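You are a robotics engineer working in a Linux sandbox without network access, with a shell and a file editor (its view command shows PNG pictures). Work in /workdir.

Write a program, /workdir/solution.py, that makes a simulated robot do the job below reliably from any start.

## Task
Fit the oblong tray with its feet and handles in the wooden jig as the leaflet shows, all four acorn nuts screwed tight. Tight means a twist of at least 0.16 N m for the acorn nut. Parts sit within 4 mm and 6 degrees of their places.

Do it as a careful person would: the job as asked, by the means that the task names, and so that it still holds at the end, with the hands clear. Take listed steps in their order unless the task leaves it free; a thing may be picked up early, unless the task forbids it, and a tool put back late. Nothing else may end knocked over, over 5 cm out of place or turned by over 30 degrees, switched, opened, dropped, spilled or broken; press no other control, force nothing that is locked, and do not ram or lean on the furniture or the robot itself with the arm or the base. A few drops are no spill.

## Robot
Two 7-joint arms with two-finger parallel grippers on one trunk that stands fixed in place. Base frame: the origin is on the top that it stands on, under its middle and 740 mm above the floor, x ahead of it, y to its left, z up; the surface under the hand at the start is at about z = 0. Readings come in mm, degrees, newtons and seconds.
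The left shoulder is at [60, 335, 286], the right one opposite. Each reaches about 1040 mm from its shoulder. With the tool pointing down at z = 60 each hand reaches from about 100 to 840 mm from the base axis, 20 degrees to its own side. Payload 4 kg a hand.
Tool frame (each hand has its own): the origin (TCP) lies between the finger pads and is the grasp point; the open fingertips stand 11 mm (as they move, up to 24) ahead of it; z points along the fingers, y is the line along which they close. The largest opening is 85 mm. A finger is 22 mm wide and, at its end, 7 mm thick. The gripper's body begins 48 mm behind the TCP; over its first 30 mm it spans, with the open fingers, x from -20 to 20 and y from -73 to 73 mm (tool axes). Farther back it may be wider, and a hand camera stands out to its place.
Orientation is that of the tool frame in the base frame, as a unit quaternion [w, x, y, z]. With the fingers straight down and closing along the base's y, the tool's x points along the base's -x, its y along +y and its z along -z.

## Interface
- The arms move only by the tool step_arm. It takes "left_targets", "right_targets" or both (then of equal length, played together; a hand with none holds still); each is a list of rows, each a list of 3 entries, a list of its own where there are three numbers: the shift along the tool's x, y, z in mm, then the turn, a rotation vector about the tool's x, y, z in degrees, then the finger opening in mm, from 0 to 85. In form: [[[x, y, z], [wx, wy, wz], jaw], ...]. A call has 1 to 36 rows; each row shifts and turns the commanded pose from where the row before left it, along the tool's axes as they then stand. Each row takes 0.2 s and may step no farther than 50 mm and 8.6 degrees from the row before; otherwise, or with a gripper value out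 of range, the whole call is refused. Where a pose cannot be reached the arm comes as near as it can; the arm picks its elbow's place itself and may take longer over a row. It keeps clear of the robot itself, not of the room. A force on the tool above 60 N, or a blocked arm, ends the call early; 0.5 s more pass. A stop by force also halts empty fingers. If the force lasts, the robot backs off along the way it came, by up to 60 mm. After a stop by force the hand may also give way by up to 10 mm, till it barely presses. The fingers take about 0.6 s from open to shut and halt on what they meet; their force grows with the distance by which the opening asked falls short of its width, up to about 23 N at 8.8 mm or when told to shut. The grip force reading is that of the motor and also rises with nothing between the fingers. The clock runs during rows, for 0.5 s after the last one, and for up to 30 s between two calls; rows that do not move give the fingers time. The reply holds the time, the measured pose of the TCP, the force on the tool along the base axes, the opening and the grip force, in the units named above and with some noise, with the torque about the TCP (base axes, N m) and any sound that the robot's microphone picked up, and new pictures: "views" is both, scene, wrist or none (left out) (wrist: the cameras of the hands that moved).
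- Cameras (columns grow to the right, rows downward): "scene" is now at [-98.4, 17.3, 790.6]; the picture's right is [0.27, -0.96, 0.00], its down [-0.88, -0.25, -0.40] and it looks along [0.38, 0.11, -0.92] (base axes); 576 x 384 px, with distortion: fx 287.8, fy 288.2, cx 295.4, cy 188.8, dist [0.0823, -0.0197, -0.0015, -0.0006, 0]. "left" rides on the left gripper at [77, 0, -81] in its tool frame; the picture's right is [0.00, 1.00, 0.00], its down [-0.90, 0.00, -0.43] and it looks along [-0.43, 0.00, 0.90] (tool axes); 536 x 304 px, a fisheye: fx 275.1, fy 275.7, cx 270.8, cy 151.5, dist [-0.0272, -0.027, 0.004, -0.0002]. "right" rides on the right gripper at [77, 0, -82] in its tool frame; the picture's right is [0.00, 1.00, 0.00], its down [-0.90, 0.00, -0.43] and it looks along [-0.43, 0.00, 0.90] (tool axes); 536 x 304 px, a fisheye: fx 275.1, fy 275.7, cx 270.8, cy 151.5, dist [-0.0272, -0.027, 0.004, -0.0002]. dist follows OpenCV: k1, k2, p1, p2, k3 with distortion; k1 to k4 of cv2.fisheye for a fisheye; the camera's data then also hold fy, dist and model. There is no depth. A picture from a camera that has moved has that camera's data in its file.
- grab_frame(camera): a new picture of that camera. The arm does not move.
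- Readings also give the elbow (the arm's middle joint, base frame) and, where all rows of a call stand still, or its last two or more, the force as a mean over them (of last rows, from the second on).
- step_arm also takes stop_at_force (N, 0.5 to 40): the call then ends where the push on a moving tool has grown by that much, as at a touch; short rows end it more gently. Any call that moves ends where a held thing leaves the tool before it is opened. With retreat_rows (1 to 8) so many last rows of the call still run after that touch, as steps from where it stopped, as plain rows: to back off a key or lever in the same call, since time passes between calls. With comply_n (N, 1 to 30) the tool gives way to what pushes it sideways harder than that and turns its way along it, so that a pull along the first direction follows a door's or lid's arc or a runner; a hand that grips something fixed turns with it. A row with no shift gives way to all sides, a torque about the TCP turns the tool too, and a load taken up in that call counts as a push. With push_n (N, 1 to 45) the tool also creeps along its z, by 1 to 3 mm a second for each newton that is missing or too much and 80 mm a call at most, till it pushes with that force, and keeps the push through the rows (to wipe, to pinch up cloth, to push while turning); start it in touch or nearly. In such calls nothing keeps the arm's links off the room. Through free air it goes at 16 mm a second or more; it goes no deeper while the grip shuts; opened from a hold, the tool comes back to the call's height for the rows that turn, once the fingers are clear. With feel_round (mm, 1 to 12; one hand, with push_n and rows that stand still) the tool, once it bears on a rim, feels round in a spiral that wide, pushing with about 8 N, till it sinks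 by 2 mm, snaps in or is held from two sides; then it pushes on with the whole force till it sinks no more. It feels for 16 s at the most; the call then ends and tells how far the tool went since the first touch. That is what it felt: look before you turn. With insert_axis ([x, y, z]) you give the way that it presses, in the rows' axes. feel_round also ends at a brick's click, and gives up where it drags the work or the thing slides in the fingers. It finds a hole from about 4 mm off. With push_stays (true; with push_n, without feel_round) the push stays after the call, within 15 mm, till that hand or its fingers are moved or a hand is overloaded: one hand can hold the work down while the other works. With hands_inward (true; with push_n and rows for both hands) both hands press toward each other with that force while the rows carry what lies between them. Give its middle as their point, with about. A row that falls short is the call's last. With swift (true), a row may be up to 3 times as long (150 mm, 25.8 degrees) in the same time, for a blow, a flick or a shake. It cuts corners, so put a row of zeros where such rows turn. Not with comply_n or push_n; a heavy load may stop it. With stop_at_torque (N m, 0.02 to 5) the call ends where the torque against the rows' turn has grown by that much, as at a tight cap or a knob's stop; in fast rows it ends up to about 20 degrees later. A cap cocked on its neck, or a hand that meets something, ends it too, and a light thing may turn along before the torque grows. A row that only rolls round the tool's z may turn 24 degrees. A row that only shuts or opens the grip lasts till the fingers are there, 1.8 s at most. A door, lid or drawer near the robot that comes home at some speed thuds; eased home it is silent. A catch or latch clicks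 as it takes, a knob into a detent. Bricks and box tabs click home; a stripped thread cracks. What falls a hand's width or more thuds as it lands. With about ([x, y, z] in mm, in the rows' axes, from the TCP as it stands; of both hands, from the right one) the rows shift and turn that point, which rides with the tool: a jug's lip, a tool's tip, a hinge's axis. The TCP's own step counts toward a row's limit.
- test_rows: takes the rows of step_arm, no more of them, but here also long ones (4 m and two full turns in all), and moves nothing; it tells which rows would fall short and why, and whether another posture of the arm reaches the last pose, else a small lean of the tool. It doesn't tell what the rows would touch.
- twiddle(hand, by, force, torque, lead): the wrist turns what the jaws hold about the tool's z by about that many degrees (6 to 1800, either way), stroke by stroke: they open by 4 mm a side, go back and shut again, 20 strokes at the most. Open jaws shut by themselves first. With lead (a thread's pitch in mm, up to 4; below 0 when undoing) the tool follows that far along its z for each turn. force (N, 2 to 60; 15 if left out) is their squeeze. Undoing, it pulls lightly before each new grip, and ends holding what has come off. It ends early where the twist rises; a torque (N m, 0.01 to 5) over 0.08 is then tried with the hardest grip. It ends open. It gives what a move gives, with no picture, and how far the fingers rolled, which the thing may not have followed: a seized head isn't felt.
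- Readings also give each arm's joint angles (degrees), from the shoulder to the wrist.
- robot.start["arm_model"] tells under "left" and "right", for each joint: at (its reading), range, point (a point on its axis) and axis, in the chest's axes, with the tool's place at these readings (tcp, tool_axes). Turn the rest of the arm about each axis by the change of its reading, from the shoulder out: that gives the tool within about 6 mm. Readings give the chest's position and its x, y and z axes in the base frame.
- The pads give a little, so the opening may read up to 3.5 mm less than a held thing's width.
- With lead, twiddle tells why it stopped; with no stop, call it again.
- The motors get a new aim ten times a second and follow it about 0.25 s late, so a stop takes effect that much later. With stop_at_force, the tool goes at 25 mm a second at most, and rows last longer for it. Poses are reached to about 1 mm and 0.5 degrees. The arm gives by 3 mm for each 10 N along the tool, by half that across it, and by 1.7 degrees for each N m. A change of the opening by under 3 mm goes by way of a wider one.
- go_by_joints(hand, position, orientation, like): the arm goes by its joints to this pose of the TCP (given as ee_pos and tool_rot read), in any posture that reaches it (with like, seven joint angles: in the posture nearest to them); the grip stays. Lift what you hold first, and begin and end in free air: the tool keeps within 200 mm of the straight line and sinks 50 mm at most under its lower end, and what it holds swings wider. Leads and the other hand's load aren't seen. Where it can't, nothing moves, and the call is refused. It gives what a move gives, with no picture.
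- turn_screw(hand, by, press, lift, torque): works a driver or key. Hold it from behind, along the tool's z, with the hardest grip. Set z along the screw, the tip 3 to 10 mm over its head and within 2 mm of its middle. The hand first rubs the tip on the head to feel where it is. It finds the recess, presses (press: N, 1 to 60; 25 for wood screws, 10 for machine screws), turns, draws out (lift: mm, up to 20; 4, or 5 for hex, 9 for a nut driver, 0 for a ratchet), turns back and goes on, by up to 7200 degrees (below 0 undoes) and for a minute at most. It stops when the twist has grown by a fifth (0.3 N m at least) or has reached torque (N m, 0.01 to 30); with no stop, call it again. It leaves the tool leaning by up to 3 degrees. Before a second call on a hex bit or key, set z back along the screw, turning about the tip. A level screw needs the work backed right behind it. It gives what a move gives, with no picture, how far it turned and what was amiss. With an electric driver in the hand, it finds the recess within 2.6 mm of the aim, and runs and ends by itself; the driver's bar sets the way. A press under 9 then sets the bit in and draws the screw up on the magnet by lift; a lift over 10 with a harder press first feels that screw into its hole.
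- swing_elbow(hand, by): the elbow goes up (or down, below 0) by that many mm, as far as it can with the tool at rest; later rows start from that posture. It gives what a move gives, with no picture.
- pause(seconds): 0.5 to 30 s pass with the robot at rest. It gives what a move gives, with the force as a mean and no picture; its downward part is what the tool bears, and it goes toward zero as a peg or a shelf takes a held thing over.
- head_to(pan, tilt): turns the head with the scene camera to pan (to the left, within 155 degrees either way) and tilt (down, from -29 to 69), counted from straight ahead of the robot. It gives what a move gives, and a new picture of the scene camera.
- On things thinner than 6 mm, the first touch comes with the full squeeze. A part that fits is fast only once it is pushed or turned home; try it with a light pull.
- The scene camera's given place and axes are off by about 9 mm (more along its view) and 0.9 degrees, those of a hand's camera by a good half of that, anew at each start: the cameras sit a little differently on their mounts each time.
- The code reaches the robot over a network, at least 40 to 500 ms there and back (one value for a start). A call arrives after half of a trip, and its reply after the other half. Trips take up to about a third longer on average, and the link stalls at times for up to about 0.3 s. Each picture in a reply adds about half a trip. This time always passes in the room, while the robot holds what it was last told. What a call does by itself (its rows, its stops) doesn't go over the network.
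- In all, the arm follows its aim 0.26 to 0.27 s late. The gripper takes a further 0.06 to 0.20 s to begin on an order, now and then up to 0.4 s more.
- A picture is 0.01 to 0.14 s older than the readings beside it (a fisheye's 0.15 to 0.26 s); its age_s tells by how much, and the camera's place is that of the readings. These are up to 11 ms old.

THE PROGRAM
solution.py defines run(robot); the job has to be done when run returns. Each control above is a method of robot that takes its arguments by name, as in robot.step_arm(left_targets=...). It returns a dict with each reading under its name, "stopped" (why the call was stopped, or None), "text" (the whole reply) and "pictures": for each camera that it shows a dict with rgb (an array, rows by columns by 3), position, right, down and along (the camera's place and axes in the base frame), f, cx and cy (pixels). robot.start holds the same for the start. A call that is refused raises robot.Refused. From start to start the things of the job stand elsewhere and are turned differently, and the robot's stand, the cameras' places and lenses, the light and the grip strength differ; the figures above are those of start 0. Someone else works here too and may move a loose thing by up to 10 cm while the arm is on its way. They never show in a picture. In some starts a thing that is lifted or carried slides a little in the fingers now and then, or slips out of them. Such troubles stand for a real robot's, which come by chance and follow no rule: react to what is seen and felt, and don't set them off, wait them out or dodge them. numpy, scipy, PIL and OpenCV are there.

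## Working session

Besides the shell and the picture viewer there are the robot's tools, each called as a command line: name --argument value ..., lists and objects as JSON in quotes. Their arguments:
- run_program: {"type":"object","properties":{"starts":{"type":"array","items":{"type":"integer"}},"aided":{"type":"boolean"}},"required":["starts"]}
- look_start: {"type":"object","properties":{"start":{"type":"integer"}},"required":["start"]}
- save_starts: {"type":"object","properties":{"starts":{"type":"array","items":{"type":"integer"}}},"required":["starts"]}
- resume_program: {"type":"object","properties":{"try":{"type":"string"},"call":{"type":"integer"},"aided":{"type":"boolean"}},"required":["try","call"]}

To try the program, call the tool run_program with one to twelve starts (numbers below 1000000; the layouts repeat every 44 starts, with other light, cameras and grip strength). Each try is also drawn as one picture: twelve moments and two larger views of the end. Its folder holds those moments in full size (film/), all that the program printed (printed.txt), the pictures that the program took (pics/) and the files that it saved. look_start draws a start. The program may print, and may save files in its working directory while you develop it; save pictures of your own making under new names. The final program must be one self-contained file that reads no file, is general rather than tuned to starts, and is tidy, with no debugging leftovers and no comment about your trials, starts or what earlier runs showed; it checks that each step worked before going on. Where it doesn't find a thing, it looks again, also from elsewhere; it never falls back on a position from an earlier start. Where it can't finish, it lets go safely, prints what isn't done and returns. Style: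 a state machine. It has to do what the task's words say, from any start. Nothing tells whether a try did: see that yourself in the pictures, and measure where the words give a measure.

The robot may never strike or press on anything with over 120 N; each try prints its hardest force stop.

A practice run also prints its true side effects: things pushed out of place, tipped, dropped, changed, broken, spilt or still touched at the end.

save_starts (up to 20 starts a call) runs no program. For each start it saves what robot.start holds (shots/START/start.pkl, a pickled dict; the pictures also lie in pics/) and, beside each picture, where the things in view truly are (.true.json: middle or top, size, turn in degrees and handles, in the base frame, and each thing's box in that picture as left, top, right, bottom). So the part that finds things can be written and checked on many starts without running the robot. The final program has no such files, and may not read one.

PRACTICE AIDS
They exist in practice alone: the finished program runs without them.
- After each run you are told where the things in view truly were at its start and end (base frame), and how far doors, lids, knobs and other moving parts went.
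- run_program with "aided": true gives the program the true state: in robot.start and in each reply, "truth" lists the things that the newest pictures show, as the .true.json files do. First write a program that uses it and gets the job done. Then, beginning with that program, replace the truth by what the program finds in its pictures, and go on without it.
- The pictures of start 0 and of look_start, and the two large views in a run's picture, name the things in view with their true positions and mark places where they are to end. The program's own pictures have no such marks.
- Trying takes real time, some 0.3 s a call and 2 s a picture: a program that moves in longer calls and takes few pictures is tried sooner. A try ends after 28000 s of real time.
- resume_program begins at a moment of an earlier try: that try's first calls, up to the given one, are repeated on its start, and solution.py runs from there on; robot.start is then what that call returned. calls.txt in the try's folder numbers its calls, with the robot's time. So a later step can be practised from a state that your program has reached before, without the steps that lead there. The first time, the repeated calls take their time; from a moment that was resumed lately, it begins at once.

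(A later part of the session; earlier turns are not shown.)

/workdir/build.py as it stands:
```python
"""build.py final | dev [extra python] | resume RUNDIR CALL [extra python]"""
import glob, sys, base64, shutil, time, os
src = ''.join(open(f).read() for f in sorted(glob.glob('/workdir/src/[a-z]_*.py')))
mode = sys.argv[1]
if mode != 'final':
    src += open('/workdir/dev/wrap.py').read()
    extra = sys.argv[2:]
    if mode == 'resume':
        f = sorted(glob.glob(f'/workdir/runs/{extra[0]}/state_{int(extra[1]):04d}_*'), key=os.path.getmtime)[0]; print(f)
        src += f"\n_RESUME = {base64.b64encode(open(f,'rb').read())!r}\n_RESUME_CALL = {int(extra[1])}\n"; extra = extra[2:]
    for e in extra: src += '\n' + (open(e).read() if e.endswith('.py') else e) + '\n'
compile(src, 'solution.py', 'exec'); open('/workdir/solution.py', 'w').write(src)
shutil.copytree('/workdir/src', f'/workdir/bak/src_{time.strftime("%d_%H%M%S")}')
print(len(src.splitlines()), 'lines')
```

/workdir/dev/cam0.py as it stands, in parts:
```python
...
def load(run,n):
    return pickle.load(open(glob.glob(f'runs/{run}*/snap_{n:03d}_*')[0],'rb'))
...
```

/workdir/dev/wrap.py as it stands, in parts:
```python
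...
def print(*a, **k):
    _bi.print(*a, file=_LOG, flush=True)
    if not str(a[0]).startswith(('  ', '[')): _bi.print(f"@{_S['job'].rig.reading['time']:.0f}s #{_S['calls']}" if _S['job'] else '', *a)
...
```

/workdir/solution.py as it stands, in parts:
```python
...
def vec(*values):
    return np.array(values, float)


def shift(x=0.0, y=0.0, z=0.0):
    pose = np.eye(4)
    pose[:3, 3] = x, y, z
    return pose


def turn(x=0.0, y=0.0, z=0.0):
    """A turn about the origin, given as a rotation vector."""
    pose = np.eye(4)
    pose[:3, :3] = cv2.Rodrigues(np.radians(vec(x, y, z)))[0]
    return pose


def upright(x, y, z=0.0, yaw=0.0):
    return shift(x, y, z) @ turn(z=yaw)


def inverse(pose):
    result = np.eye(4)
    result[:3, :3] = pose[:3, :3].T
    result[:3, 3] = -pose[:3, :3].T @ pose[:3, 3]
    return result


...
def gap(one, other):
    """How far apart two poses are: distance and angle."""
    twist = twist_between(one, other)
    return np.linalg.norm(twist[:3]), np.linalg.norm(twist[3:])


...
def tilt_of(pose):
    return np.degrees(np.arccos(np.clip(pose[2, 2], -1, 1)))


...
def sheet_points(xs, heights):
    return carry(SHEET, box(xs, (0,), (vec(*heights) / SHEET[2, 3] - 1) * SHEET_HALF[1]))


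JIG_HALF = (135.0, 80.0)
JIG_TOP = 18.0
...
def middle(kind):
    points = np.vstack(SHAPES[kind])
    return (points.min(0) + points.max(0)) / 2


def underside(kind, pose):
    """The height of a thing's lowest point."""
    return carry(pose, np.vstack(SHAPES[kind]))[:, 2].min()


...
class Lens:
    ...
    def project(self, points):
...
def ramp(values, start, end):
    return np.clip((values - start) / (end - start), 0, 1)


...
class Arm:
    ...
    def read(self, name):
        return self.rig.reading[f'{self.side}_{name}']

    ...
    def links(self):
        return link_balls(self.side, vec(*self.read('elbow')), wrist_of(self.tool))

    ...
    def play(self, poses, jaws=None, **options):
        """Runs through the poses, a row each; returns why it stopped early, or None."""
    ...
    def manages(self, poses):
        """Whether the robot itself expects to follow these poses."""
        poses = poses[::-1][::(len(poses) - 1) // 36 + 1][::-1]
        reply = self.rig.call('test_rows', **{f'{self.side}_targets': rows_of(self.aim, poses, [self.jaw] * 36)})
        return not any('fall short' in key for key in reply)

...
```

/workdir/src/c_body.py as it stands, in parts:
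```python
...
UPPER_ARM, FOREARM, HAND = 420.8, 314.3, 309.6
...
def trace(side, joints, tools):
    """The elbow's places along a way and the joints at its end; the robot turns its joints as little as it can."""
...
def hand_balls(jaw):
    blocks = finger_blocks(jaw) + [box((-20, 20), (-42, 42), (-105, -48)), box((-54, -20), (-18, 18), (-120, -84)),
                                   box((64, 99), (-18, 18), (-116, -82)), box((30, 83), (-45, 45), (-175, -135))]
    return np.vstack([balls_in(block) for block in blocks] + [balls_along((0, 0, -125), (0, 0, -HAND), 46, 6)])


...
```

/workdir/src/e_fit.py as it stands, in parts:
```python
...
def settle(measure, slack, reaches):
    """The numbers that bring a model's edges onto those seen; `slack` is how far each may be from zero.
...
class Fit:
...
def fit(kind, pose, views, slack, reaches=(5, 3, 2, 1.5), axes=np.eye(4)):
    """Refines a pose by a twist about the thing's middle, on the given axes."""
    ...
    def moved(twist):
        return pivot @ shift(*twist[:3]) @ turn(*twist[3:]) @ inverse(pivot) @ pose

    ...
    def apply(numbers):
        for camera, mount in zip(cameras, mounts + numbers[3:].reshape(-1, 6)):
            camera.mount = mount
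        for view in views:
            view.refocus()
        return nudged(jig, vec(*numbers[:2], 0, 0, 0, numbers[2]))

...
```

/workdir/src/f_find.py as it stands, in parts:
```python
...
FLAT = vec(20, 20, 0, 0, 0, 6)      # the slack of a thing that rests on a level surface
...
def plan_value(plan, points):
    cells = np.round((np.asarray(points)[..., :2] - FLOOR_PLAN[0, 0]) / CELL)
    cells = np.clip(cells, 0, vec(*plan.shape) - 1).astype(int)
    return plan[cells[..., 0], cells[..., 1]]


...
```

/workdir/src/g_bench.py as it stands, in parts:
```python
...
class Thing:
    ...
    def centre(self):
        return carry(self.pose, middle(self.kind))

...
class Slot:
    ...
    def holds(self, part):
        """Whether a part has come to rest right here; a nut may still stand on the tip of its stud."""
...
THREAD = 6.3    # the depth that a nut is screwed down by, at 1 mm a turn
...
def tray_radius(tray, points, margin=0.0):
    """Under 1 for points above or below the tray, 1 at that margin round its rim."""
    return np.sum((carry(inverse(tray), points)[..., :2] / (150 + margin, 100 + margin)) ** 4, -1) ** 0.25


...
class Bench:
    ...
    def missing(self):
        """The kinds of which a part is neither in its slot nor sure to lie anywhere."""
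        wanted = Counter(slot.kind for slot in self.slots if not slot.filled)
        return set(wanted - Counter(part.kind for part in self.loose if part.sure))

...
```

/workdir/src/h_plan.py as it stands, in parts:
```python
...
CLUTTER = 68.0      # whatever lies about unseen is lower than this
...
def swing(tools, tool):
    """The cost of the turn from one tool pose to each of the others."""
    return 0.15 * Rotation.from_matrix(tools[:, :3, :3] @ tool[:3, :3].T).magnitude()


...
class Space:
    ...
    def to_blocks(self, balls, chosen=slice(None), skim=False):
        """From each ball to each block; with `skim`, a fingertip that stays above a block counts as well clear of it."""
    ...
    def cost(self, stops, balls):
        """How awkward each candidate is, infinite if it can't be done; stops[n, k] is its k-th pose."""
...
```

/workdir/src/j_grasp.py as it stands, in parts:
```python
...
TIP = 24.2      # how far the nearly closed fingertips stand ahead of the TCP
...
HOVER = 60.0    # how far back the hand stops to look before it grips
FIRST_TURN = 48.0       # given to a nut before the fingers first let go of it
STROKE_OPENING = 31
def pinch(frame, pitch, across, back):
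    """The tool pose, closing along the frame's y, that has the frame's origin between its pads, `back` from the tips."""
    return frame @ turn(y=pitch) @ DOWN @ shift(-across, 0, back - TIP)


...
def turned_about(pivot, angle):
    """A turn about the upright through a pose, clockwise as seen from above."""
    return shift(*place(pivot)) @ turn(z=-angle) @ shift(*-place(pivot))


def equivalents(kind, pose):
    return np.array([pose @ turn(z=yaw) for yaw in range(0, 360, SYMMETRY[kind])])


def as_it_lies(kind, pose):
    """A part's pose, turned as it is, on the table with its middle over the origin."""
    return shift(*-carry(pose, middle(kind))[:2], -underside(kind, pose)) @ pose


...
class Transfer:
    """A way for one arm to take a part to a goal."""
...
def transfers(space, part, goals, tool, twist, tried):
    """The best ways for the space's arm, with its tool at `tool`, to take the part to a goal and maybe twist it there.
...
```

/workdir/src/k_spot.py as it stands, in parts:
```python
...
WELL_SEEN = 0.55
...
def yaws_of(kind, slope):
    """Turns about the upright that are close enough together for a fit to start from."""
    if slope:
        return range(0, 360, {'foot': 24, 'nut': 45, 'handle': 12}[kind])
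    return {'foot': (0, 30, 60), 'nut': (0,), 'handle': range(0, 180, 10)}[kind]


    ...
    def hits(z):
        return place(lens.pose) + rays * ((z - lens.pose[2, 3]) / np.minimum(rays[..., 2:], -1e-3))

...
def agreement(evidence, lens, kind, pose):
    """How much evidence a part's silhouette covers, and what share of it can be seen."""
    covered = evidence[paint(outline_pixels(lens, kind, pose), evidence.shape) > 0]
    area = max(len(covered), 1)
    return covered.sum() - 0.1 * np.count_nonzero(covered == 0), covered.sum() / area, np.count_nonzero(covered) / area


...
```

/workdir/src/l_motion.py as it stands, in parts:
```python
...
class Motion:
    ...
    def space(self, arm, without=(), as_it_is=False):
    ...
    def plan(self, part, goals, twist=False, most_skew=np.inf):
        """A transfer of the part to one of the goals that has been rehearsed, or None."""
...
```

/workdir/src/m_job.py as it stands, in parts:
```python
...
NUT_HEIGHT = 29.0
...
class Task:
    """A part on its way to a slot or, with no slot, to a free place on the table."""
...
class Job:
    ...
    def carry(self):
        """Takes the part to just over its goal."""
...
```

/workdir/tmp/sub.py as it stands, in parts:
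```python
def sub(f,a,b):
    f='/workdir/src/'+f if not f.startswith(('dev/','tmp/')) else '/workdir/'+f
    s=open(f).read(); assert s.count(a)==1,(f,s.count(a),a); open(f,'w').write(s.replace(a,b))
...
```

```bash
cd /workdir; cp -r src tmp/src_before_wrap; cat > tmp/e2.py <<'EOF'
exec(open('/workdir/tmp/sub.py').read())
S=sub
S('c_body.py',"""    bend = np.arccos(np.clip((np.sum(reach ** 2, -1) - UPPER_ARM ** 2 - FOREARM ** 2) / (2 * UPPER_ARM * FOREARM), -1, 1))
""","""    cosine = (np.sum(reach ** 2, -1) - UPPER_ARM ** 2 - FOREARM ** 2) / (2 * UPPER_ARM * FOREARM)
    bend = np.arccos(np.clip(cosine, -1, 1))
""")
S('c_body.py',"""    for axis, angle, length in zip(own_axes, joints - vec(0, 0, 0, 0, 0, 0, 180), (0, 0, UPPER_ARM, 0, FOREARM, 0, HAND)):
""","""    angles = joints - vec(0, 0, 0, 0, 0, 0, 180)
    for axis, angle, length in zip(own_axes, angles, (0, 0, UPPER_ARM, 0, FOREARM, 0, HAND)):
""")
S('e_fit.py',"""        fall = (inside[:, :-8] + inside[:, 2:-6] - inside[:, 6:-2] - inside[:, 8:]) / 2 * (clear[:, 1:-7] & clear[:, 7:-1])
""","""        fall = (inside[:, :-8] + inside[:, 2:-6] - inside[:, 6:-2] - inside[:, 8:]) / 2
        fall *= clear[:, 1:-7] & clear[:, 7:-1]
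""")
S('e_fit.py',"""        found = offsets[best] + np.clip(0.25 * (before - after) / np.minimum(before - 2 * peak + after, -1e-6), -0.5, 0.5)
""","""        curve = np.minimum(before - 2 * peak + after, -1e-6)
        found = offsets[best] + np.clip(0.25 * (before - after) / curve, -0.5, 0.5)
""")
S('e_fit.py',"""    return Fit(moved(twist), np.count_nonzero(errors < 1) / max(expected, 1), expected / sum(seen.total for seen in edges),
               np.sum(1 / (1 + (errors / 0.5) ** 2)) / max(expected, 1))
""","""    return Fit(moved(twist), match=np.count_nonzero(errors < 1) / max(expected, 1),
               seen=expected / sum(seen.total for seen in edges),
               snug=np.sum(1 / (1 + (errors / 0.5) ** 2)) / max(expected, 1))
""")
S('e_fit.py',"""    pose = apply(settle(measure, np.r_[30, 30, 5, [4, 4, 4, 0.4, 0.4, 0.4] * len(cameras)], (22, 16, 10, 6, 3, 2, 1.5, 1.5)))
""","""    slack = np.r_[30, 30, 5, [4, 4, 4, 0.4, 0.4, 0.4] * len(cameras)]
    pose = apply(settle(measure, slack, (22, 16, 10, 6, 3, 2, 1.5, 1.5)))
""")
S('f_find.py',"""                ('paper', np.vstack([sheet_points(np.linspace(-196, 196, 9), (12,)), sheet_points((-196, 196), (70, 130))])),
""","""                ('paper', np.vstack([sheet_points(np.linspace(-196, 196, 9), (12,)),
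                                     sheet_points((-196, 196), (70, 130))])),
""")
S('h_plan.py','''"""From each ball to each block; with `skim`, a fingertip that stays above a block counts as well clear of it."""''','''"""From each ball to each block; with `skim`, a fingertip that stays above a block counts as well clear."""''')
S('h_plan.py',"""        local = (balls[..., :3] @ np.hstack(axes)).reshape(balls.shape[:-1] + (-1, 3)) - (frames[:, None, :3, 3] @ axes)[:, 0]
""","""        origins = (frames[:, None, :3, 3] @ axes)[:, 0]
        local = (balls[..., :3] @ np.hstack(axes)).reshape(balls.shape[:-1] + (-1, 3)) - origins
""")
S('h_plan.py',"""        return np.min([self.to_blocks(hand, near | large, skim).min((1, 2)), self.to_blocks(links[:, 3:], large).min((1, 2)),
""","""        return np.min([self.to_blocks(hand, near | large, skim).min((1, 2)),
                       self.to_blocks(links[:, 3:], large).min((1, 2)),
""")
S('h_plan.py','''"""The stance to which the tool can rise, straight up or else along its fingers, to clear that height; or None."""''','''"""The stance to which the tool can rise, straight up or along its fingers, to clear that height; or None."""''')
S('h_plan.py','''"""Free routes between two tool poses as stances, the plainest first: up, across and down; `level` keeps the lean."""''','''"""Free routes between two tool poses, as stances: up, across and down; `level` keeps the tool's lean."""''')
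S('j_grasp.py','''"""The tool pose, closing along the frame's y, that has the frame's origin between its pads, `back` from the tips."""''','''"""The tool pose that closes along the frame's y on the frame's origin, `back` from the fingertips."""''')
S('j_grasp.py',"""        ways = [(pinch(upright(0, 0, height, yaw), sign * pitch, sign * across * (pitch < 60), back), abs(pitch - 45) / 15)
                for yaw in range(0, 360, 180 if kind == 'handle' else 15) for pitch in (35, 45, 55, 72, 90) for sign in (1, -1)]
""","""        ways = [(pinch(upright(0, 0, height, yaw), sign * pitch, sign * across * (pitch < 60), back),
                 abs(pitch - 45) / 15)
                for yaw in range(0, 360, 180 if kind == 'handle' else 15)
                for pitch in (35, 45, 55, 72, 90) for sign in (1, -1)]
""")
S('j_grasp.py',"""                for yaw in range(0, 360, 15) for pitch in pitches for across in ((0, 5, -5) if abs(pitch) < 15 else (0,))]
""","""                for yaw in range(0, 360, 15) for pitch in pitches
                for across in ((0, 5, -5) if abs(pitch) < 15 else (0,))]
""")
S('j_grasp.py',"""        stops = np.concatenate([stops] + [turned_about(twist_about, share * FIRST_TURN) @ stops[:, :1] for share in (0.5, 1)], 1)
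""","""        twisted = [turned_about(twist_about, share * FIRST_TURN) @ stops[:, :1] for share in (0.5, 1)]
        stops = np.concatenate([stops, *twisted], 1)
""")
S('j_grasp.py',"""        found += [Transfer(total.min(), holds.costs[index], space.side, holds.tools[index], goals[total.argmin()])
                  for index, total in zip(batch, (costs[batch] + extra.reshape(len(goals), -1)).T) if np.isfinite(total.min())]
""","""        totals = costs[batch] + extra.reshape(len(goals), -1)
        found += [Transfer(total.min(), holds.costs[index], space.side, holds.tools[index], goals[total.argmin()])
                  for index, total in zip(batch, totals.T) if np.isfinite(total.min())]
""")
S('j_grasp.py',"""    for lean, across, (first, last) in itertools.product((0, 3, 6), (90, 270), ((-47, 47), (-47, 0), (0, 47), (-23, 23))):
""","""    rolls = ((-47, 47), (-47, 0), (0, 47), (-23, 23))
    for lean, across, (first, last) in itertools.product((0, 3, 6), (90, 270), rolls):
""")
S('j_grasp.py',"""        stroke.cost = space.cost(stops[None], hand_balls(STROKE_OPENING))[0] + lean + 94 / (last - first) + swing(along[:1], tool)[0]
""","""        stroke.cost = (space.cost(stops[None], hand_balls(STROKE_OPENING))[0] + swing(along[:1], tool)[0]
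                       + lean + 94 / (last - first))
""")
S('k_spot.py',"""        return cv2.resize(cv2.dilate(mask.astype(np.uint8), np.ones((3, 3))), size[::-1], interpolation=cv2.INTER_NEAREST) > 0
""","""        mask = cv2.dilate(mask.astype(np.uint8), np.ones((3, 3)))
        return cv2.resize(mask, size[::-1], interpolation=cv2.INTER_NEAREST) > 0
""")
S('k_spot.py',"""    on_jig = np.any([np.all(np.abs(carry(inverse(bench.jig), hits(z))[..., :2]) < JIG_HALF, -1) for z in (0, JIG_TOP)], 0)
""","""    on_jig = bench.over_jig(hits(0)) | bench.over_jig(hits(JIG_TOP))
""")
S('g_bench.py','''    def level(self, points):
        """The height of what a small part would rest on at these points."""
        on_jig = np.all(np.abs(carry(inverse(self.jig), points)[..., :2]) < JIG_HALF, -1)
        heights = np.where(on_jig, JIG_TOP, 0.0)
''','''    def over_jig(self, points):
        return np.all(np.abs(carry(inverse(self.jig), points)[..., :2]) < JIG_HALF, -1)

    def level(self, points):
        """The height of what a small part would rest on at these points."""
        heights = np.where(self.over_jig(points), JIG_TOP, 0.0)
''')
S('k_spot.py','''"""The parts that the view shows at points for which wanted(point) holds; brass that fits no shape is a faint hint."""''','''"""The parts that the view shows where wanted(point) holds; brass that fits no shape is a faint hint."""''')
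S('k_spot.py',"""    areas = statistics[:, 4] / scale ** 2 * ramp(np.linalg.norm(centres - view.lens.project(point), axis=1) / scale, 60, 15)
""","""    distances = np.linalg.norm(centres - view.lens.project(point), axis=1) / scale
    areas = statistics[:, 4] / scale ** 2 * ramp(distances, 60, 15)
""")
S('k_spot.py',"""        for pose in (turn(z=yaw) @ turn(y=slope) @ shift(*-middle(kind)) for slope in slopes for yaw in yaws_of(kind, slope)):
""","""        for slope, yaw in ((slope, yaw) for slope in slopes for yaw in yaws_of(kind, slope)):
            pose = turn(z=yaw) @ turn(y=slope) @ shift(*-middle(kind))
""")
S('k_spot.py',"""    if abs(slope - tilt_of(found.pose)) < (22 if kind == 'nut' else 12) and abs(carry(pose, middle(kind))[2] - centre[2]) < 4.5:
""","""    sinks = abs(carry(pose, middle(kind))[2] - centre[2])
    if abs(slope - tilt_of(found.pose)) < (22 if kind == 'nut' else 12) and sinks < 4.5:
""")
S('k_spot.py',"""        gains, purities, _ = zip(*[agreement(evidence, view.lens, kind, found.pose) for evidence, view in zip(evidences, views)])
""","""        gains, purities, _ = zip(*[agreement(evidence, view.lens, kind, found.pose)
                                   for evidence, view in zip(evidences, views)])
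""")
S('k_spot.py',"""        if gain > most and found.match > 0.55 and np.mean(purities) > 0.15 and -5 < underside(kind, found.pose) < CLUTTER:
""","""        likely = found.match > 0.55 and np.mean(purities) > 0.15 and -5 < underside(kind, found.pose) < CLUTTER
        if likely and gain > most:
""")
S('l_motion.py',"Where it can be had, it is from another side than before, and toward the wall, so that no lamp glares on the metal.","If it can, it looks from another side than before, and toward the wall, so that no lamp glares on the metal.")
S('l_motion.py',"""            costs += self.space(arm).cost(tools[:, None], balls + (0, 0, 0, 8)) + swing(tools, arm.aim) + 0.4 * arm.resting
""","""            costs += self.space(arm).cost(tools[:, None], balls + (0, 0, 0, 8))
            costs += swing(tools, arm.aim) + 0.4 * arm.resting
""")
S('l_motion.py',"""        for there, joints in itertools.islice(self.space(arm).ways(arm.joints, arm.aim, pick @ shift(z=-HOVER), holds.opening), 1):
            joints = trace(arm.side, joints, np.array([pick, shift(z=12) @ pick]))[1]
            for onward, _ in self.space(arm, [part]).ways(joints, shift(z=12) @ pick, shift(z=25) @ put, holds.width, load):
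                return arm.manages([*there, pick, *onward, put])
        return False
""","""        hover, lifted, over = pick @ shift(z=-HOVER), shift(z=12) @ pick, shift(z=25) @ put
        there, joints = next(self.space(arm).ways(arm.joints, arm.aim, hover, holds.opening), (None, None))
        if not there:
            return False
        joints = trace(arm.side, joints, np.array([pick, lifted]))[1]
        onward, _ = next(self.space(arm, [part]).ways(joints, lifted, over, holds.width, load), (None, None))
        return bool(onward) and arm.manages([*there, pick, *onward, put])
""")
S('l_motion.py',"""        options = [(arm, [transfer for transfer in transfers(self.space(arm, [part]), part, goals, arm.aim, twist, self.tried)
                          if transfer.skew <= most_skew]) for arm in self.rig.arms if len(goals)]
        for arm, ways in sorted(options, key=lambda option: option[1][0].cost + 0.4 * option[0].resting if option[1] else 0):
""","""        options = []
        for arm in self.rig.arms if len(goals) else ():
            ways = transfers(self.space(arm, [part]), part, goals, arm.aim, twist, self.tried)
            ways = [transfer for transfer in ways if transfer.skew <= most_skew]
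            if ways:
                options.append((ways[0].cost + 0.4 * arm.resting, arm, ways))
        for _, arm, ways in sorted(options, key=lambda option: option[0]):
""")
S('l_motion.py',"""        clear = ((space.to_blocks(balls, space.frames[:, 2, 3] > 0).min(-1) > 0) & (plan_value(self.bench.top, balls) > radius)
                 & (tray_radius(self.bench.jig, balls[..., :3], 95) > 1))
""","""        clear = ((space.to_blocks(balls, space.frames[:, 2, 3] > 0).min(-1) > 0)
                 & (plan_value(self.bench.top, balls) > radius) & (tray_radius(self.bench.jig, balls[..., :3], 95) > 1))
""")
S('m_job.py',"""        bench.leaflet = fit('leaflet', leaflet.pose if leaflet else bench.leaflet, views, FLAT, (22, 14, 8, 5, 3, 2)).pose
""","""        rough = leaflet.pose if leaflet else bench.leaflet
        bench.leaflet = fit('leaflet', rough, views, FLAT, (22, 14, 8, 5, 3, 2)).pose
""")
S('m_job.py',"""        return [part for part in self.bench.loose if not part.sure and (part.quality >= WELL_SEEN or self.bench.missing())
""","""        least = 0 if self.bench.missing() else WELL_SEEN
        return [part for part in self.bench.loose if not part.sure and part.quality >= least
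""")
S('m_job.py',"""            self.task = Task(max(hints, key=lambda hint: (hint.kind == 'tray', hint.quality + 0.3 * (hint.kind in missing))))
""","""            best = max(hints, key=lambda hint: (hint.kind == 'tray', hint.quality + 0.3 * (hint.kind in missing)))
            self.task = Task(best)
""")
S('m_job.py',"""        return self.stage == 'tray' != part.kind and not part.set_aside and np.min(tray_radius(self.bench.jig, ends, 45)) < 1
""","""        return (self.stage == 'tray' and part.kind != 'tray' and not part.set_aside
                and np.min(tray_radius(self.bench.jig, ends, 45)) < 1)
""")
S('m_job.py',"""            transfer = self.motion.plan(part, places) or part.fallen and self.motion.plan(part, places @ as_it_lies(part.kind, part.pose))
""","""            transfer = self.motion.plan(part, places)
            if not transfer and part.fallen:
                transfer = self.motion.plan(part, places @ as_it_lies(part.kind, part.pose))
""")
S('m_job.py',"""            goals = equivalents(part.kind, slot.entry)
            transfer = self.motion.plan(part, goals, part.kind == 'nut', np.inf if part.set_aside or part.kind == 'tray' else 1)
""","""            most_skew = np.inf if part.set_aside or part.kind == 'tray' else 1
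            transfer = self.motion.plan(part, equivalents(part.kind, slot.entry), part.kind == 'nut', most_skew)
""")
S('m_job.py',"""            outline = fit('tray', arm.tool @ arm.load.pose, [view], (6, 6, 6, 4, 4, 3), (16, 10, 6, 4, 3, 2, 1.5), axes=goal)
""","""            held = arm.tool @ arm.load.pose
            outline = fit('tray', held, [view], (6, 6, 6, 4, 4, 3), (16, 10, 6, 4, 3, 2, 1.5), axes=goal)
""")
S('m_job.py',"change = gap(holes.pose, arm.tool @ arm.load.pose)","change = gap(holes.pose, held)")
S('m_job.py',"""        arm.play(poses + [centre @ inverse(arm.load.pose)] * 3, push_n=3, insert_axis=(-arm.aim[2, :3]).round(4).tolist())
""","""        downward = (-arm.aim[2, :3]).round(4).tolist()
        arm.play(poses + [centre @ inverse(arm.load.pose)] * 3, push_n=3, insert_axis=downward)
""")
S('m_job.py',"""            pivot = arm.tool @ arm.load.pose
            arm.play([shift(z=-angle / 360) @ turned_about(pivot, angle) @ arm.aim for angle in np.linspace(0, FIRST_TURN, 7)[1:]])
""","""            pivot, angles = arm.tool @ arm.load.pose, np.linspace(0, FIRST_TURN, 7)[1:]
            arm.play([shift(z=-angle / 360) @ turned_about(pivot, angle) @ arm.aim for angle in angles])
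""")
S('m_job.py',"""        slot.tight = bool(touched) and carry(inverse(slot.pose), carry(arm.tool, (0, 0, TIP)))[2] < NUT_HEIGHT + THREAD / 2
""","""        top = carry(inverse(slot.pose), carry(arm.tool, (0, 0, TIP)))[2]
        slot.tight = bool(touched) and top < NUT_HEIGHT + THREAD / 2
""")
S('m_job.py',"""        undone = [slot.name for slot in self.bench.slots if not slot.done] if self.bench and self.bench.slots else ['everything']
""","""        slots = self.bench.slots if self.bench else []
        undone = [slot.name for slot in slots if not slot.done] if slots else ['everything']
""")
EOF
python3 tmp/e2.py; awk 'length>120 {print FILENAME":"FNR": "$0}' src/*.py; python3 build.py final
cat > tmp/unused.py <<'EOF'
import ast,re,collections,builtins
src=open('/workdir/solution.py').read(); t=ast.parse(src)
defs=set(); uses=collections.Counter()
for n in ast.walk(t):
    if isinstance(n,(ast.FunctionDef,ast.ClassDef)): defs.add(n.name)
    elif isinstance(n,ast.Name):
        if isinstance(n.ctx,ast.Store): defs.add(n.id)
        else: uses[n.id]+=1
    elif isinstance(n,ast.Attribute):
        if isinstance(n.ctx,ast.Store): defs.add(n.attr)
        else: uses[n.attr]+=1
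    elif isinstance(n,ast.arg): defs.add(n.arg)
    elif isinstance(n,ast.alias): defs.add(n.asname or n.name)
    elif isinstance(n,ast.ExceptHandler) and n.name: defs.add(n.name)
print('unused',sorted(d for d in defs if not uses[d]))
print('undefined',sorted({n.id for n in ast.walk(t) if isinstance(n,ast.Name) and n.id not in defs and not hasattr(builtins,n.id)}))
# per-function unused locals/args
for f in ast.walk(t):
    if isinstance(f,ast.FunctionDef):
        st={n.id for n in ast.walk(f) if isinstance(n,ast.Name) and isinstance(n.ctx,ast.Store)}|{a.arg for a in f.args.args}
        ld={n.id for n in ast.walk(f) if isinstance(n,ast.Name) and isinstance(n.ctx,ast.Load)}
        if st-ld-{'_','self'}: print(f.name,st-ld-{'_','self'})
EOF
python3 tmp/unused.py
```

```text
2348 lines
unused ['_', '__init__']
undefined []
```

```bash
cd /workdir; python3 build.py dev "PATIENCE = 2600"
```

```text
2476 lines
```

run_program --starts '[26,27,28,29,44,45,46,47,48,49,50,51]' --aided true

```text
start 26: the program ran to its end; ended at 1310 s after 593 calls; force stops 0; side effects: none; picture: runs/032_start26/film.png
truly, at the start (base frame, mm): tray foot middle [192.0, 3.0, 24.0], turned 102.0 degrees; tray foot middle [330.0, -132.0, 24.0], turned -93.0 degrees; tray foot middle [381.0, -235.0, 24.0], turned 74.0 degrees; tray foot middle [145.0, -318.0, 24.0], turned -17.0 degrees; oblong tray middle [386.0, 373.0, 12.0], turned 167.0 degrees; tray handle middle [538.0, -131.0, 25.0], turned -36.0 degrees; tray handle middle [531.0, -362.0, 25.0], turned -163.0 degrees; acorn nut middle [472.0, 128.0, 15.0], turned 19.0 degrees; acorn nut middle [370.0, -375.0, 15.0], turned -37.0 degrees; acorn nut middle [213.0, -237.0, 15.0], turned -177.0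 degrees; acorn nut middle [386.0, -124.0, 15.0], turned 141.0 degrees; leaflet middle [705.0, 40.0, 133.0], turned -87.0 degrees
truly, at the end (base frame, mm): tray foot middle [432.0, -52.0, 35.0], turned 89.0 degrees; tray foot middle [328.0, -52.0, 35.0], turned -2.0 degrees; oblong tray middle [380.0, 50.0, 55.0], turned 90.0 degrees; tray handle middle [379.0, 152.0, 71.0], turned -90.0 degrees; tray handle middle [379.0, -52.0, 71.0], turned -90.0 degrees; acorn nut middle [432.0, 152.0, 64.0], turned 31.0 degrees; acorn nut middle [432.0, -52.0, 64.0], turned -28.0 degrees; acorn nut middle [328.0, -52.0, 64.0], turned -168.0 degrees; acorn nut middle [328.0, 152.0, 64.0], turned -108.0 degrees
@1309s #593 the tray is fitted and its four nuts are tight
@1309s #593 END 1309s calls 593 looks 81 cpu 45 mishaps 0

start 27: the program ran to its end; ended at 1547 s after 620 calls; force stops 0; side effects: none; picture: runs/032_start27/film.png
truly, at the start (base frame, mm): tray foot middle [420.0, -117.0, 24.0], turned 90.0 degrees; tray foot middle [69.0, 32.0, 24.0], turned 93.0 degrees; tray foot middle [205.0, 112.0, 24.0], turned -165.0 degrees; tray foot middle [464.0, 82.0, 24.0], turned -74.0 degrees; oblong tray middle [366.0, 451.0, 12.0], turned -82.0 degrees; tray handle middle [537.0, -280.0, 25.0], turned -69.0 degrees; tray handle middle [91.0, -173.0, 25.0], turned 33.0 degrees; acorn nut middle [207.0, 39.0, 15.0], turned 16.0 degrees; acorn nut middle [474.0, -26.0, 15.0], turned 137.0 degrees; acorn nut middle [251.0, -140.0, 15.0], turned -39.0 degrees; acorn nut middle [212.0, -37.0, 15.0], turned 4.0 degrees; leaflet middle [655.0, 165.0, 133.0], turned -93.0 degrees
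truly, at the end (base frame, mm): tray foot middle [382.0, 48.0, 35.0], turned 88.0 degrees; oblong tray middle [330.0, 151.0, 55.0], turned -90.0 degrees; tray handle middle [330.0, 48.0, 71.0], turned -90.0 degrees; tray handle middle [331.0, 252.0, 71.0], turned -90.0 degrees; acorn nut middle [278.0, 252.0, 64.0], turned 41.0 degrees; acorn nut middle [382.0, 252.0, 64.0], turned 134.0 degrees; acorn nut middle [382.0, 48.0, 64.0], turned -67.0 degrees; acorn nut middle [278.0, 48.0, 64.0], turned 18.0 degrees
@228s #116 the foot has slipped out of the fingers
@993s #468 the nut has slipped out of the fingers
@1547s #620 the tray is fitted and its four nuts are tight
@1547s #620 END 1547s calls 620 looks 85 cpu 44 mishaps 2

start 28: the program ran to its end; ended at 1544 s after 683 calls; force stops 0; side effects: none; picture: runs/032_start28/film.png
truly, at the start (base frame, mm): tray foot middle [265.0, -18.0, 24.0], turned 25.0 degrees; tray foot middle [491.0, -64.0, 24.0], turned -149.0 degrees; tray foot middle [311.0, -265.0, 24.0], turned -116.0 degrees; tray foot middle [185.0, -487.0, 24.0], turned 133.0 degrees; oblong tray middle [380.0, 321.0, 12.0], turned 91.0 degrees; tray handle middle [439.0, -228.0, 25.0], turned -101.0 degrees; tray handle middle [162.0, -286.0, 25.0], turned 174.0 degrees; acorn nut middle [554.0, -362.0, 15.0], turned 37.0 degrees; acorn nut middle [181.0, -125.0, 15.0], turned -16.0 degrees; acorn nut middle [276.0, -337.0, 15.0], turned 76.0 degrees; acorn nut middle [361.0, -356.0, 15.0], turned 113.0 degrees; leaflet middle [700.0, 46.0, 133.0], turned -89.0 degrees
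truly, at the end (base frame, mm): tray foot middle [432.0, 102.0, 35.0], turned 180.0 degrees; tray foot middle [432.0, -102.0, 35.0], turned 179.0 degrees; oblong tray middle [379.0, -1.0, 55.0], turned 90.0 degrees; tray handle middle [379.0, 102.0, 71.0], turned 90.0 degrees; tray handle middle [380.0, -103.0, 71.0], turned 90.0 degrees; acorn nut middle [432.0, -102.0, 64.0], turned 49.0 degrees; acorn nut middle [328.0, 102.0, 64.0], turned 76.0 degrees; acorn nut middle [432.0, 102.0, 64.0], turned -12.0 degrees; acorn nut middle [328.0, -102.0, 64.0], turned 116.0 degrees
@501s #302 the handle has slipped out of the fingers
@937s #500 the fingers have missed the nut
@1544s #683 the tray is fitted and its four nuts are tight
@1544s #683 END 1544s calls 683 looks 96 cpu 47 mishaps 2

start 29: the program ran to its end; ended at 585 s after 381 calls; force stops 0; side effects: none; picture: runs/032_start29/film.png
truly, at the start (base frame, mm): tray foot middle [421.0, 33.0, 24.0], turned 28.0 degrees; tray foot middle [126.0, 70.0, 24.0], turned -176.0 degrees; tray foot middle [329.0, 115.0, 24.0], turned -52.0 degrees; tray foot middle [330.0, -56.0, 24.0], turned -19.0 degrees; oblong tray middle [890.0, 82.0, 12.0], turned -64.0 degrees; tray handle middle [375.0, -107.0, 25.0], turned -86.0 degrees; tray handle middle [246.0, -88.0, 25.0], turned -140.0 degrees; acorn nut middle [544.0, 169.0, 15.0], turned 25.0 degrees; acorn nut middle [278.0, 7.0, 15.0], turned -84.0 degrees; acorn nut middle [191.0, 180.0, 15.0], turned -160.0 degrees; acorn nut middle [278.0, 130.0, 15.0], turned 141.0 degrees; leaflet middle [725.0, -222.0, 133.0], turned -177.0 degrees
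truly, at the end (base frame, mm): tray foot middle [498.0, -32.0, 35.0], turned 0.0 degrees; tray foot middle [702.0, -32.0, 35.0], turned 92.0 degrees; tray foot middle [498.0, 72.0, 35.0], turned -90.0 degrees; tray foot middle [744.0, -108.0, 24.0], turned 35.0 degrees; oblong tray middle [890.0, 82.0, 12.0], turned -64.0 degrees; tray handle middle [375.0, -107.0, 25.0], turned -86.0 degrees; tray handle middle [246.0, -88.0, 25.0], turned -140.0 degrees; acorn nut middle [544.0, 169.0, 15.0], turned 25.0 degrees; acorn nut middle [278.0, 7.0, 15.0], turned -84.0 degrees; acorn nut middle [191.0, 180.0, 15.0], turned -160.0 degrees; acorn nut middle [278.0, 130.0, 15.0], turned 141.0 degrees
@198s #139 the foot has slipped out of the fingers
@289s #209 the foot has slipped out of the fingers
@421s #288 no hand can pick up a foot
@446s #301 no hand can pick up a foot
@462s #313 no hand can pick up a foot
@496s #329 no hand can pick up a foot
@523s #346 no hand can pick up a foot
@554s #361 no hand can pick up a foot
@585s #381 not done: foot 4, tray, handle 1, handle 2, nut 1, nut 2, nut 3, nut 4
@585s #381 END 585s calls 381 looks 72 cpu 37 mishaps 8

start 44: the program ran to its end; ended at 1187 s after 531 calls; force stops 0; side effects: none; picture: runs/032_start44/film.png
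truly, at the start (base frame, mm): tray foot middle [242.0, 104.0, 24.0], turned -92.0 degrees; tray foot middle [261.0, 17.0, 24.0], turned 95.0 degrees; tray foot middle [348.0, -113.0, 24.0], turned -56.0 degrees; tray foot middle [526.0, -305.0, 24.0], turned 172.0 degrees; oblong tray middle [326.0, 377.0, 12.0], turned 25.0 degrees; tray handle middle [105.0, -205.0, 25.0], turned -114.0 degrees; tray handle middle [208.0, -333.0, 25.0], turned 89.0 degrees; acorn nut middle [520.0, -188.0, 15.0], turned -7.0 degrees; acorn nut middle [257.0, -146.0, 15.0], turned 94.0 degrees; acorn nut middle [532.0, -20.0, 15.0], turned -94.0 degrees; acorn nut middle [516.0, -109.0, 15.0], turned -133.0 degrees; leaflet middle [717.0, 136.0, 133.0], turned -88.0 degrees
truly, at the end (base frame, mm): tray foot middle [432.0, -52.0, 35.0], turned 180.0 degrees; oblong tray middle [379.0, 50.0, 55.0], turned 90.0 degrees; tray handle middle [380.0, 152.0, 71.0], turned -90.0 degrees; tray handle middle [380.0, -52.0, 71.0], turned 90.0 degrees; acorn nut middle [432.0, -52.0, 64.0], turned -6.0 degrees; acorn nut middle [328.0, -52.0, 64.0], turned 104.0 degrees; acorn nut middle [328.0, 152.0, 64.0], turned -142.0 degrees; acorn nut middle [432.0, 152.0, 64.0], turned -137.0 degrees
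@1187s #531 the tray is fitted and its four nuts are tight
@1187s #531 END 1187s calls 531 looks 70 cpu 33 mishaps 0

start 45: the program ran to its end; ended at 1568 s after 724 calls; force stops 0; side effects: none; picture: runs/032_start45/film.png
truly, at the start (base frame, mm): tray foot middle [419.0, 70.0, 24.0], turned 109.0 degrees; tray foot middle [332.0, -9.0, 24.0], turned 170.0 degrees; tray foot middle [502.0, -76.0, 24.0], turned 71.0 degrees; tray foot middle [122.0, 41.0, 24.0], turned -66.0 degrees; oblong tray middle [896.0, 149.0, 12.0], turned 19.0 degrees; tray handle middle [679.0, -128.0, 25.0], turned 80.0 degrees; tray handle middle [322.0, -80.0, 25.0], turned -91.0 degrees; acorn nut middle [667.0, 218.0, 15.0], turned 59.0 degrees; acorn nut middle [334.0, -221.0, 15.0], turned 162.0 degrees; acorn nut middle [424.0, -11.0, 15.0], turned -33.0 degrees; acorn nut middle [548.0, 118.0, 15.0], turned 137.0 degrees; leaflet middle [628.0, -308.0, 133.0], turned 178.0 degrees
truly, at the end (base frame, mm): tray foot middle [702.0, 72.0, 35.0], turned 88.0 degrees; oblong tray middle [600.0, 19.0, 55.0], turned 0.0 degrees; tray handle middle [498.0, 20.0, 71.0], turned 0.0 degrees; tray handle middle [701.0, 19.0, 71.0], turned 0.0 degrees; acorn nut middle [702.0, -32.0, 64.0], turned 97.0 degrees; acorn nut middle [702.0, 72.0, 64.0], turned 156.0 degrees; acorn nut middle [498.0, 72.0, 64.0], turned -84.0 degrees; acorn nut middle [498.0, -32.0, 64.0], turned -25.0 degrees
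@286s #180 the foot has slipped out of the fingers
@507s #312 the handle has slipped out of the fingers
@1568s #724 the tray is fitted and its four nuts are tight
@1568s #724 END 1568s calls 724 looks 110 cpu 54 mishaps 2

start 46: the program ran to its end; ended at 1474 s after 602 calls; force stops 0; side effects: none; picture: runs/032_start46/film.png
truly, at the start (base frame, mm): tray foot middle [148.0, -340.0, 24.0], turned 157.0 degrees; tray foot middle [154.0, -173.0, 24.0], turned 108.0 degrees; tray foot middle [352.0, -308.0, 24.0], turned -38.0 degrees; tray foot middle [271.0, -131.0, 24.0], turned -45.0 degrees; oblong tray middle [385.0, 423.0, 12.0], turned -41.0 degrees; tray handle middle [496.0, -40.0, 25.0], turned -24.0 degrees; tray handle middle [459.0, -187.0, 25.0], turned -65.0 degrees; acorn nut middle [279.0, -207.0, 15.0], turned -19.0 degrees; acorn nut middle [421.0, -381.0, 15.0], turned 85.0 degrees; acorn nut middle [212.0, -231.0, 15.0], turned 91.0 degrees; acorn nut middle [217.0, -289.0, 15.0], turned 84.0 degrees; leaflet middle [696.0, 60.0, 133.0], turned -88.0 degrees
truly, at the end (base frame, mm): tray foot middle [432.0, -52.0, 35.0], turned 178.0 degrees; tray foot middle [328.0, -52.0, 35.0], turned -2.0 degrees; oblong tray middle [380.0, 50.0, 55.0], turned -90.0 degrees; tray handle middle [381.0, 152.0, 71.0], turned -90.0 degrees; tray handle middle [380.0, -52.0, 71.0], turned -90.0 degrees; acorn nut middle [328.0, 152.0, 64.0], turned 133.0 degrees; acorn nut middle [432.0, -52.0, 64.0], turned 89.0 degrees; acorn nut middle [432.0, 152.0, 64.0], turned 101.0 degrees; acorn nut middle [328.0, -52.0, 64.0], turned 84.0 degrees
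@1474s #602 the tray is fitted and its four nuts are tight
@1474s #602 END 1474s calls 602 looks 73 cpu 37 mishaps 0

start 47: the program ran to its end; ended at 1514 s after 600 calls; force stops 0; side effects: none; picture: runs/032_start47/film.png
truly, at the start (base frame, mm): tray foot middle [410.0, -113.0, 24.0], turned -70.0 degrees; tray foot middle [308.0, -333.0, 24.0], turned -89.0 degrees; tray foot middle [263.0, -346.0, 24.0], turned -154.0 degrees; tray foot middle [84.0, -137.0, 24.0], turned 50.0 degrees; oblong tray middle [334.0, 384.0, 12.0], turned -50.0 degrees; tray handle middle [373.0, -184.0, 25.0], turned 89.0 degrees; tray handle middle [387.0, -323.0, 25.0], turned -4.0 degrees; acorn nut middle [129.0, -44.0, 15.0], turned -166.0 degrees; acorn nut middle [228.0, 164.0, 15.0], turned -77.0 degrees; acorn nut middle [207.0, -250.0, 15.0], turned -170.0 degrees; acorn nut middle [360.0, -115.0, 15.0], turned 25.0 degrees; leaflet middle [675.0, 95.0, 133.0], turned -89.0 degrees
truly, at the end (base frame, mm): tray foot middle [382.0, -52.0, 35.0], turned 180.0 degrees; oblong tray middle [330.0, 50.0, 55.0], turned -90.0 degrees; tray handle middle [330.0, 152.0, 71.0], turned 90.0 degrees; tray handle middle [330.0, -52.0, 71.0], turned -90.0 degrees; acorn nut middle [278.0, -52.0, 64.0], turned 171.0 degrees; acorn nut middle [382.0, 152.0, 64.0], turned -69.0 degrees; acorn nut middle [382.0, -52.0, 64.0], turned 176.0 degrees; acorn nut middle [278.0, 152.0, 64.0], turned 147.0 degrees
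@1514s #600 the tray is fitted and its four nuts are tight
@1514s #600 END 1514s calls 600 looks 83 cpu 42 mishaps 0

start 48: the program ran to its end; ended at 1303 s after 614 calls; force stops 0; side effects: none; picture: runs/032_start48/film.png
truly, at the start (base frame, mm): tray foot middle [295.0, 203.0, 24.0], turned -117.0 degrees; tray foot middle [113.0, 6.0, 24.0], turned 94.0 degrees; tray foot middle [67.0, 85.0, 24.0], turned -165.0 degrees; tray foot middle [322.0, -38.0, 24.0], turned 112.0 degrees; oblong tray middle [813.0, 128.0, 12.0], turned -142.0 degrees; tray handle middle [388.0, -118.0, 25.0], turned 68.0 degrees; tray handle middle [234.0, 5.0, 25.0], turned 150.0 degrees; acorn nut middle [357.0, 208.0, 15.0], turned 14.0 degrees; acorn nut middle [491.0, 62.0, 15.0], turned -104.0 degrees; acorn nut middle [514.0, 144.0, 15.0], turned 165.0 degrees; acorn nut middle [450.0, 134.0, 15.0], turned -19.0 degrees; leaflet middle [541.0, -350.0, 133.0], turned 176.0 degrees
truly, at the end (base frame, mm): tray foot middle [448.0, 22.0, 35.0], turned 178.0 degrees; tray foot middle [652.0, -82.0, 35.0], turned -2.0 degrees; tray foot middle [448.0, -82.0, 35.0], turned 88.0 degrees; oblong tray middle [549.0, -30.0, 55.0], turned -180.0 degrees; tray handle middle [448.0, -30.0, 71.0], turned 0.0 degrees; tray handle middle [651.0, -30.0, 71.0], turned 0.0 degrees; acorn nut middle [652.0, -82.0, 64.0], turned -9.0 degrees; acorn nut middle [652.0, 22.0, 64.0], turned -117.0 degrees; acorn nut middle [448.0, 22.0, 64.0], turned 150.0 degrees; acorn nut middle [448.0, -82.0, 64.0], turned -103.0 degrees
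@551s #371 the fingers have missed the nut
@1303s #614 the tray is fitted and its four nuts are tight
@1303s #614 END 1303s calls 614 looks 85 cpu 49 mishaps 1

start 49: the program ran to its end; ended at 1160 s after 478 calls; force stops 0; side effects: none; picture: runs/032_start49/film.png
truly, at the start (base frame, mm): tray foot middle [399.0, -89.0, 24.0], turned -40.0 degrees; tray foot middle [132.0, 54.0, 24.0], turned -169.0 degrees; tray foot middle [212.0, 60.0, 24.0], turned -12.0 degrees; tray foot middle [325.0, -162.0, 24.0], turned 3.0 degrees; oblong tray middle [861.0, 153.0, 12.0], turned 22.0 degrees; tray handle middle [321.0, -68.0, 25.0], turned 180.0 degrees; tray handle middle [172.0, -167.0, 25.0], turned 60.0 degrees; acorn nut middle [246.0, -60.0, 15.0], turned -27.0 degrees; acorn nut middle [548.0, 133.0, 15.0], turned 19.0 degrees; acorn nut middle [385.0, 157.0, 15.0], turned 115.0 degrees; acorn nut middle [152.0, 9.0, 15.0], turned -79.0 degrees; leaflet middle [636.0, -328.0, 133.0], turned -174.0 degrees
truly, at the end (base frame, mm): tray foot middle [652.0, 22.0, 35.0], turned -2.0 degrees; tray foot middle [448.0, -82.0, 35.0], turned -91.0 degrees; tray foot middle [448.0, 22.0, 35.0], turned -2.0 degrees; oblong tray middle [551.0, -31.0, 55.0], turned 0.0 degrees; tray handle middle [652.0, -30.0, 71.0], turned 0.0 degrees; tray handle middle [448.0, -30.0, 71.0], turned -180.0 degrees; acorn nut middle [448.0, 22.0, 64.0], turned -23.0 degrees; acorn nut middle [652.0, 22.0, 64.0], turned 61.0 degrees; acorn nut middle [652.0, -82.0, 64.0], turned 33.0 degrees; acorn nut middle [448.0, -82.0, 64.0], turned -69.0 degrees
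@1160s #478 the tray is fitted and its four nuts are tight
@1160s #478 END 1160s calls 478 looks 67 cpu 31 mishaps 0

start 50: the program ran to its end; ended at 1484 s after 734 calls; force stops 0; side effects: none; picture: runs/032_start50/film.png
truly, at the start (base frame, mm): tray foot middle [133.0, -232.0, 24.0], turned 19.0 degrees; tray foot middle [201.0, -193.0, 24.0], turned 179.0 degrees; tray foot middle [86.0, -90.0, 24.0], turned -121.0 degrees; tray foot middle [139.0, -36.0, 24.0], turned -14.0 degrees; oblong tray middle [389.0, 469.0, 12.0], turned -162.0 degrees; tray handle middle [398.0, -82.0, 25.0], turned 33.0 degrees; tray handle middle [378.0, -245.0, 25.0], turned -89.0 degrees; acorn nut middle [413.0, 49.0, 15.0], turned -5.0 degrees; acorn nut middle [264.0, 136.0, 15.0], turned 139.0 degrees; acorn nut middle [272.0, 291.0, 15.0], turned 24.0 degrees; acorn nut middle [299.0, -24.0, 15.0], turned 37.0 degrees; leaflet middle [701.0, 300.0, 133.0], turned -95.0 degrees
truly, at the end (base frame, mm): tray foot middle [432.0, 98.0, 35.0], turned -2.0 degrees; oblong tray middle [380.0, 200.0, 55.0], turned 90.0 degrees; tray handle middle [380.0, 302.0, 71.0], turned 91.0 degrees; tray handle middle [380.0, 99.0, 71.0], turned -90.0 degrees; acorn nut middle [432.0, 98.0, 64.0], turned 12.0 degrees; acorn nut middle [328.0, 302.0, 64.0], turned -70.0 degrees; acorn nut middle [432.0, 302.0, 64.0], turned -48.0 degrees; acorn nut middle [328.0, 98.0, 64.0], turned -127.0 degrees
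@1017s #537 the nut has slipped out of the fingers
@1082s #579 the nut has slipped out of the fingers
@1484s #734 the tray is fitted and its four nuts are tight
@1484s #734 END 1484s calls 734 looks 113 cpu 62 mishaps 2

start 51: the program ran to its end; ended at 1344 s after 608 calls; force stops 0; side effects: none; picture: runs/032_start51/film.png
truly, at the start (base frame, mm): tray foot middle [487.0, -86.0, 24.0], turned 88.0 degrees; tray foot middle [183.0, -42.0, 24.0], turned -100.0 degrees; tray foot middle [415.0, -120.0, 24.0], turned -5.0 degrees; tray foot middle [331.0, 0.0, 24.0], turned 143.0 degrees; oblong tray middle [937.0, 144.0, 12.0], turned -42.0 degrees; tray handle middle [404.0, -31.0, 25.0], turned 27.0 degrees; tray handle middle [671.0, -100.0, 25.0], turned 90.0 degrees; acorn nut middle [444.0, 182.0, 15.0], turned 169.0 degrees; acorn nut middle [311.0, -77.0, 15.0], turned -93.0 degrees; acorn nut middle [378.0, 276.0, 15.0], turned 128.0 degrees; acorn nut middle [147.0, 78.0, 15.0], turned -151.0 degrees; leaflet middle [561.0, -304.0, 133.0], turned 177.0 degrees
truly, at the end (base frame, mm): tray foot middle [702.0, 72.0, 35.0], turned 88.0 degrees; tray foot middle [498.0, -32.0, 35.0], turned -90.0 degrees; tray foot middle [498.0, 72.0, 35.0], turned 178.0 degrees; oblong tray middle [601.0, 21.0, 55.0], turned 0.0 degrees; tray handle middle [497.0, 20.0, 71.0], turned 0.0 degrees; tray handle middle [701.0, 20.0, 71.0], turned -180.0 degrees; acorn nut middle [702.0, 72.0, 64.0], turned -150.0 degrees; acorn nut middle [702.0, -32.0, 64.0], turned 149.0 degrees; acorn nut middle [498.0, 72.0, 64.0], turned 109.0 degrees; acorn nut middle [498.0, -32.0, 64.0], turned 35.0 degrees
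@352s #237 the handle has slipped out of the fingers
@1344s #608 the tray is fitted and its four nuts are tight
@1344s #608 END 1344s calls 608 looks 82 cpu 40 mishaps 1
```

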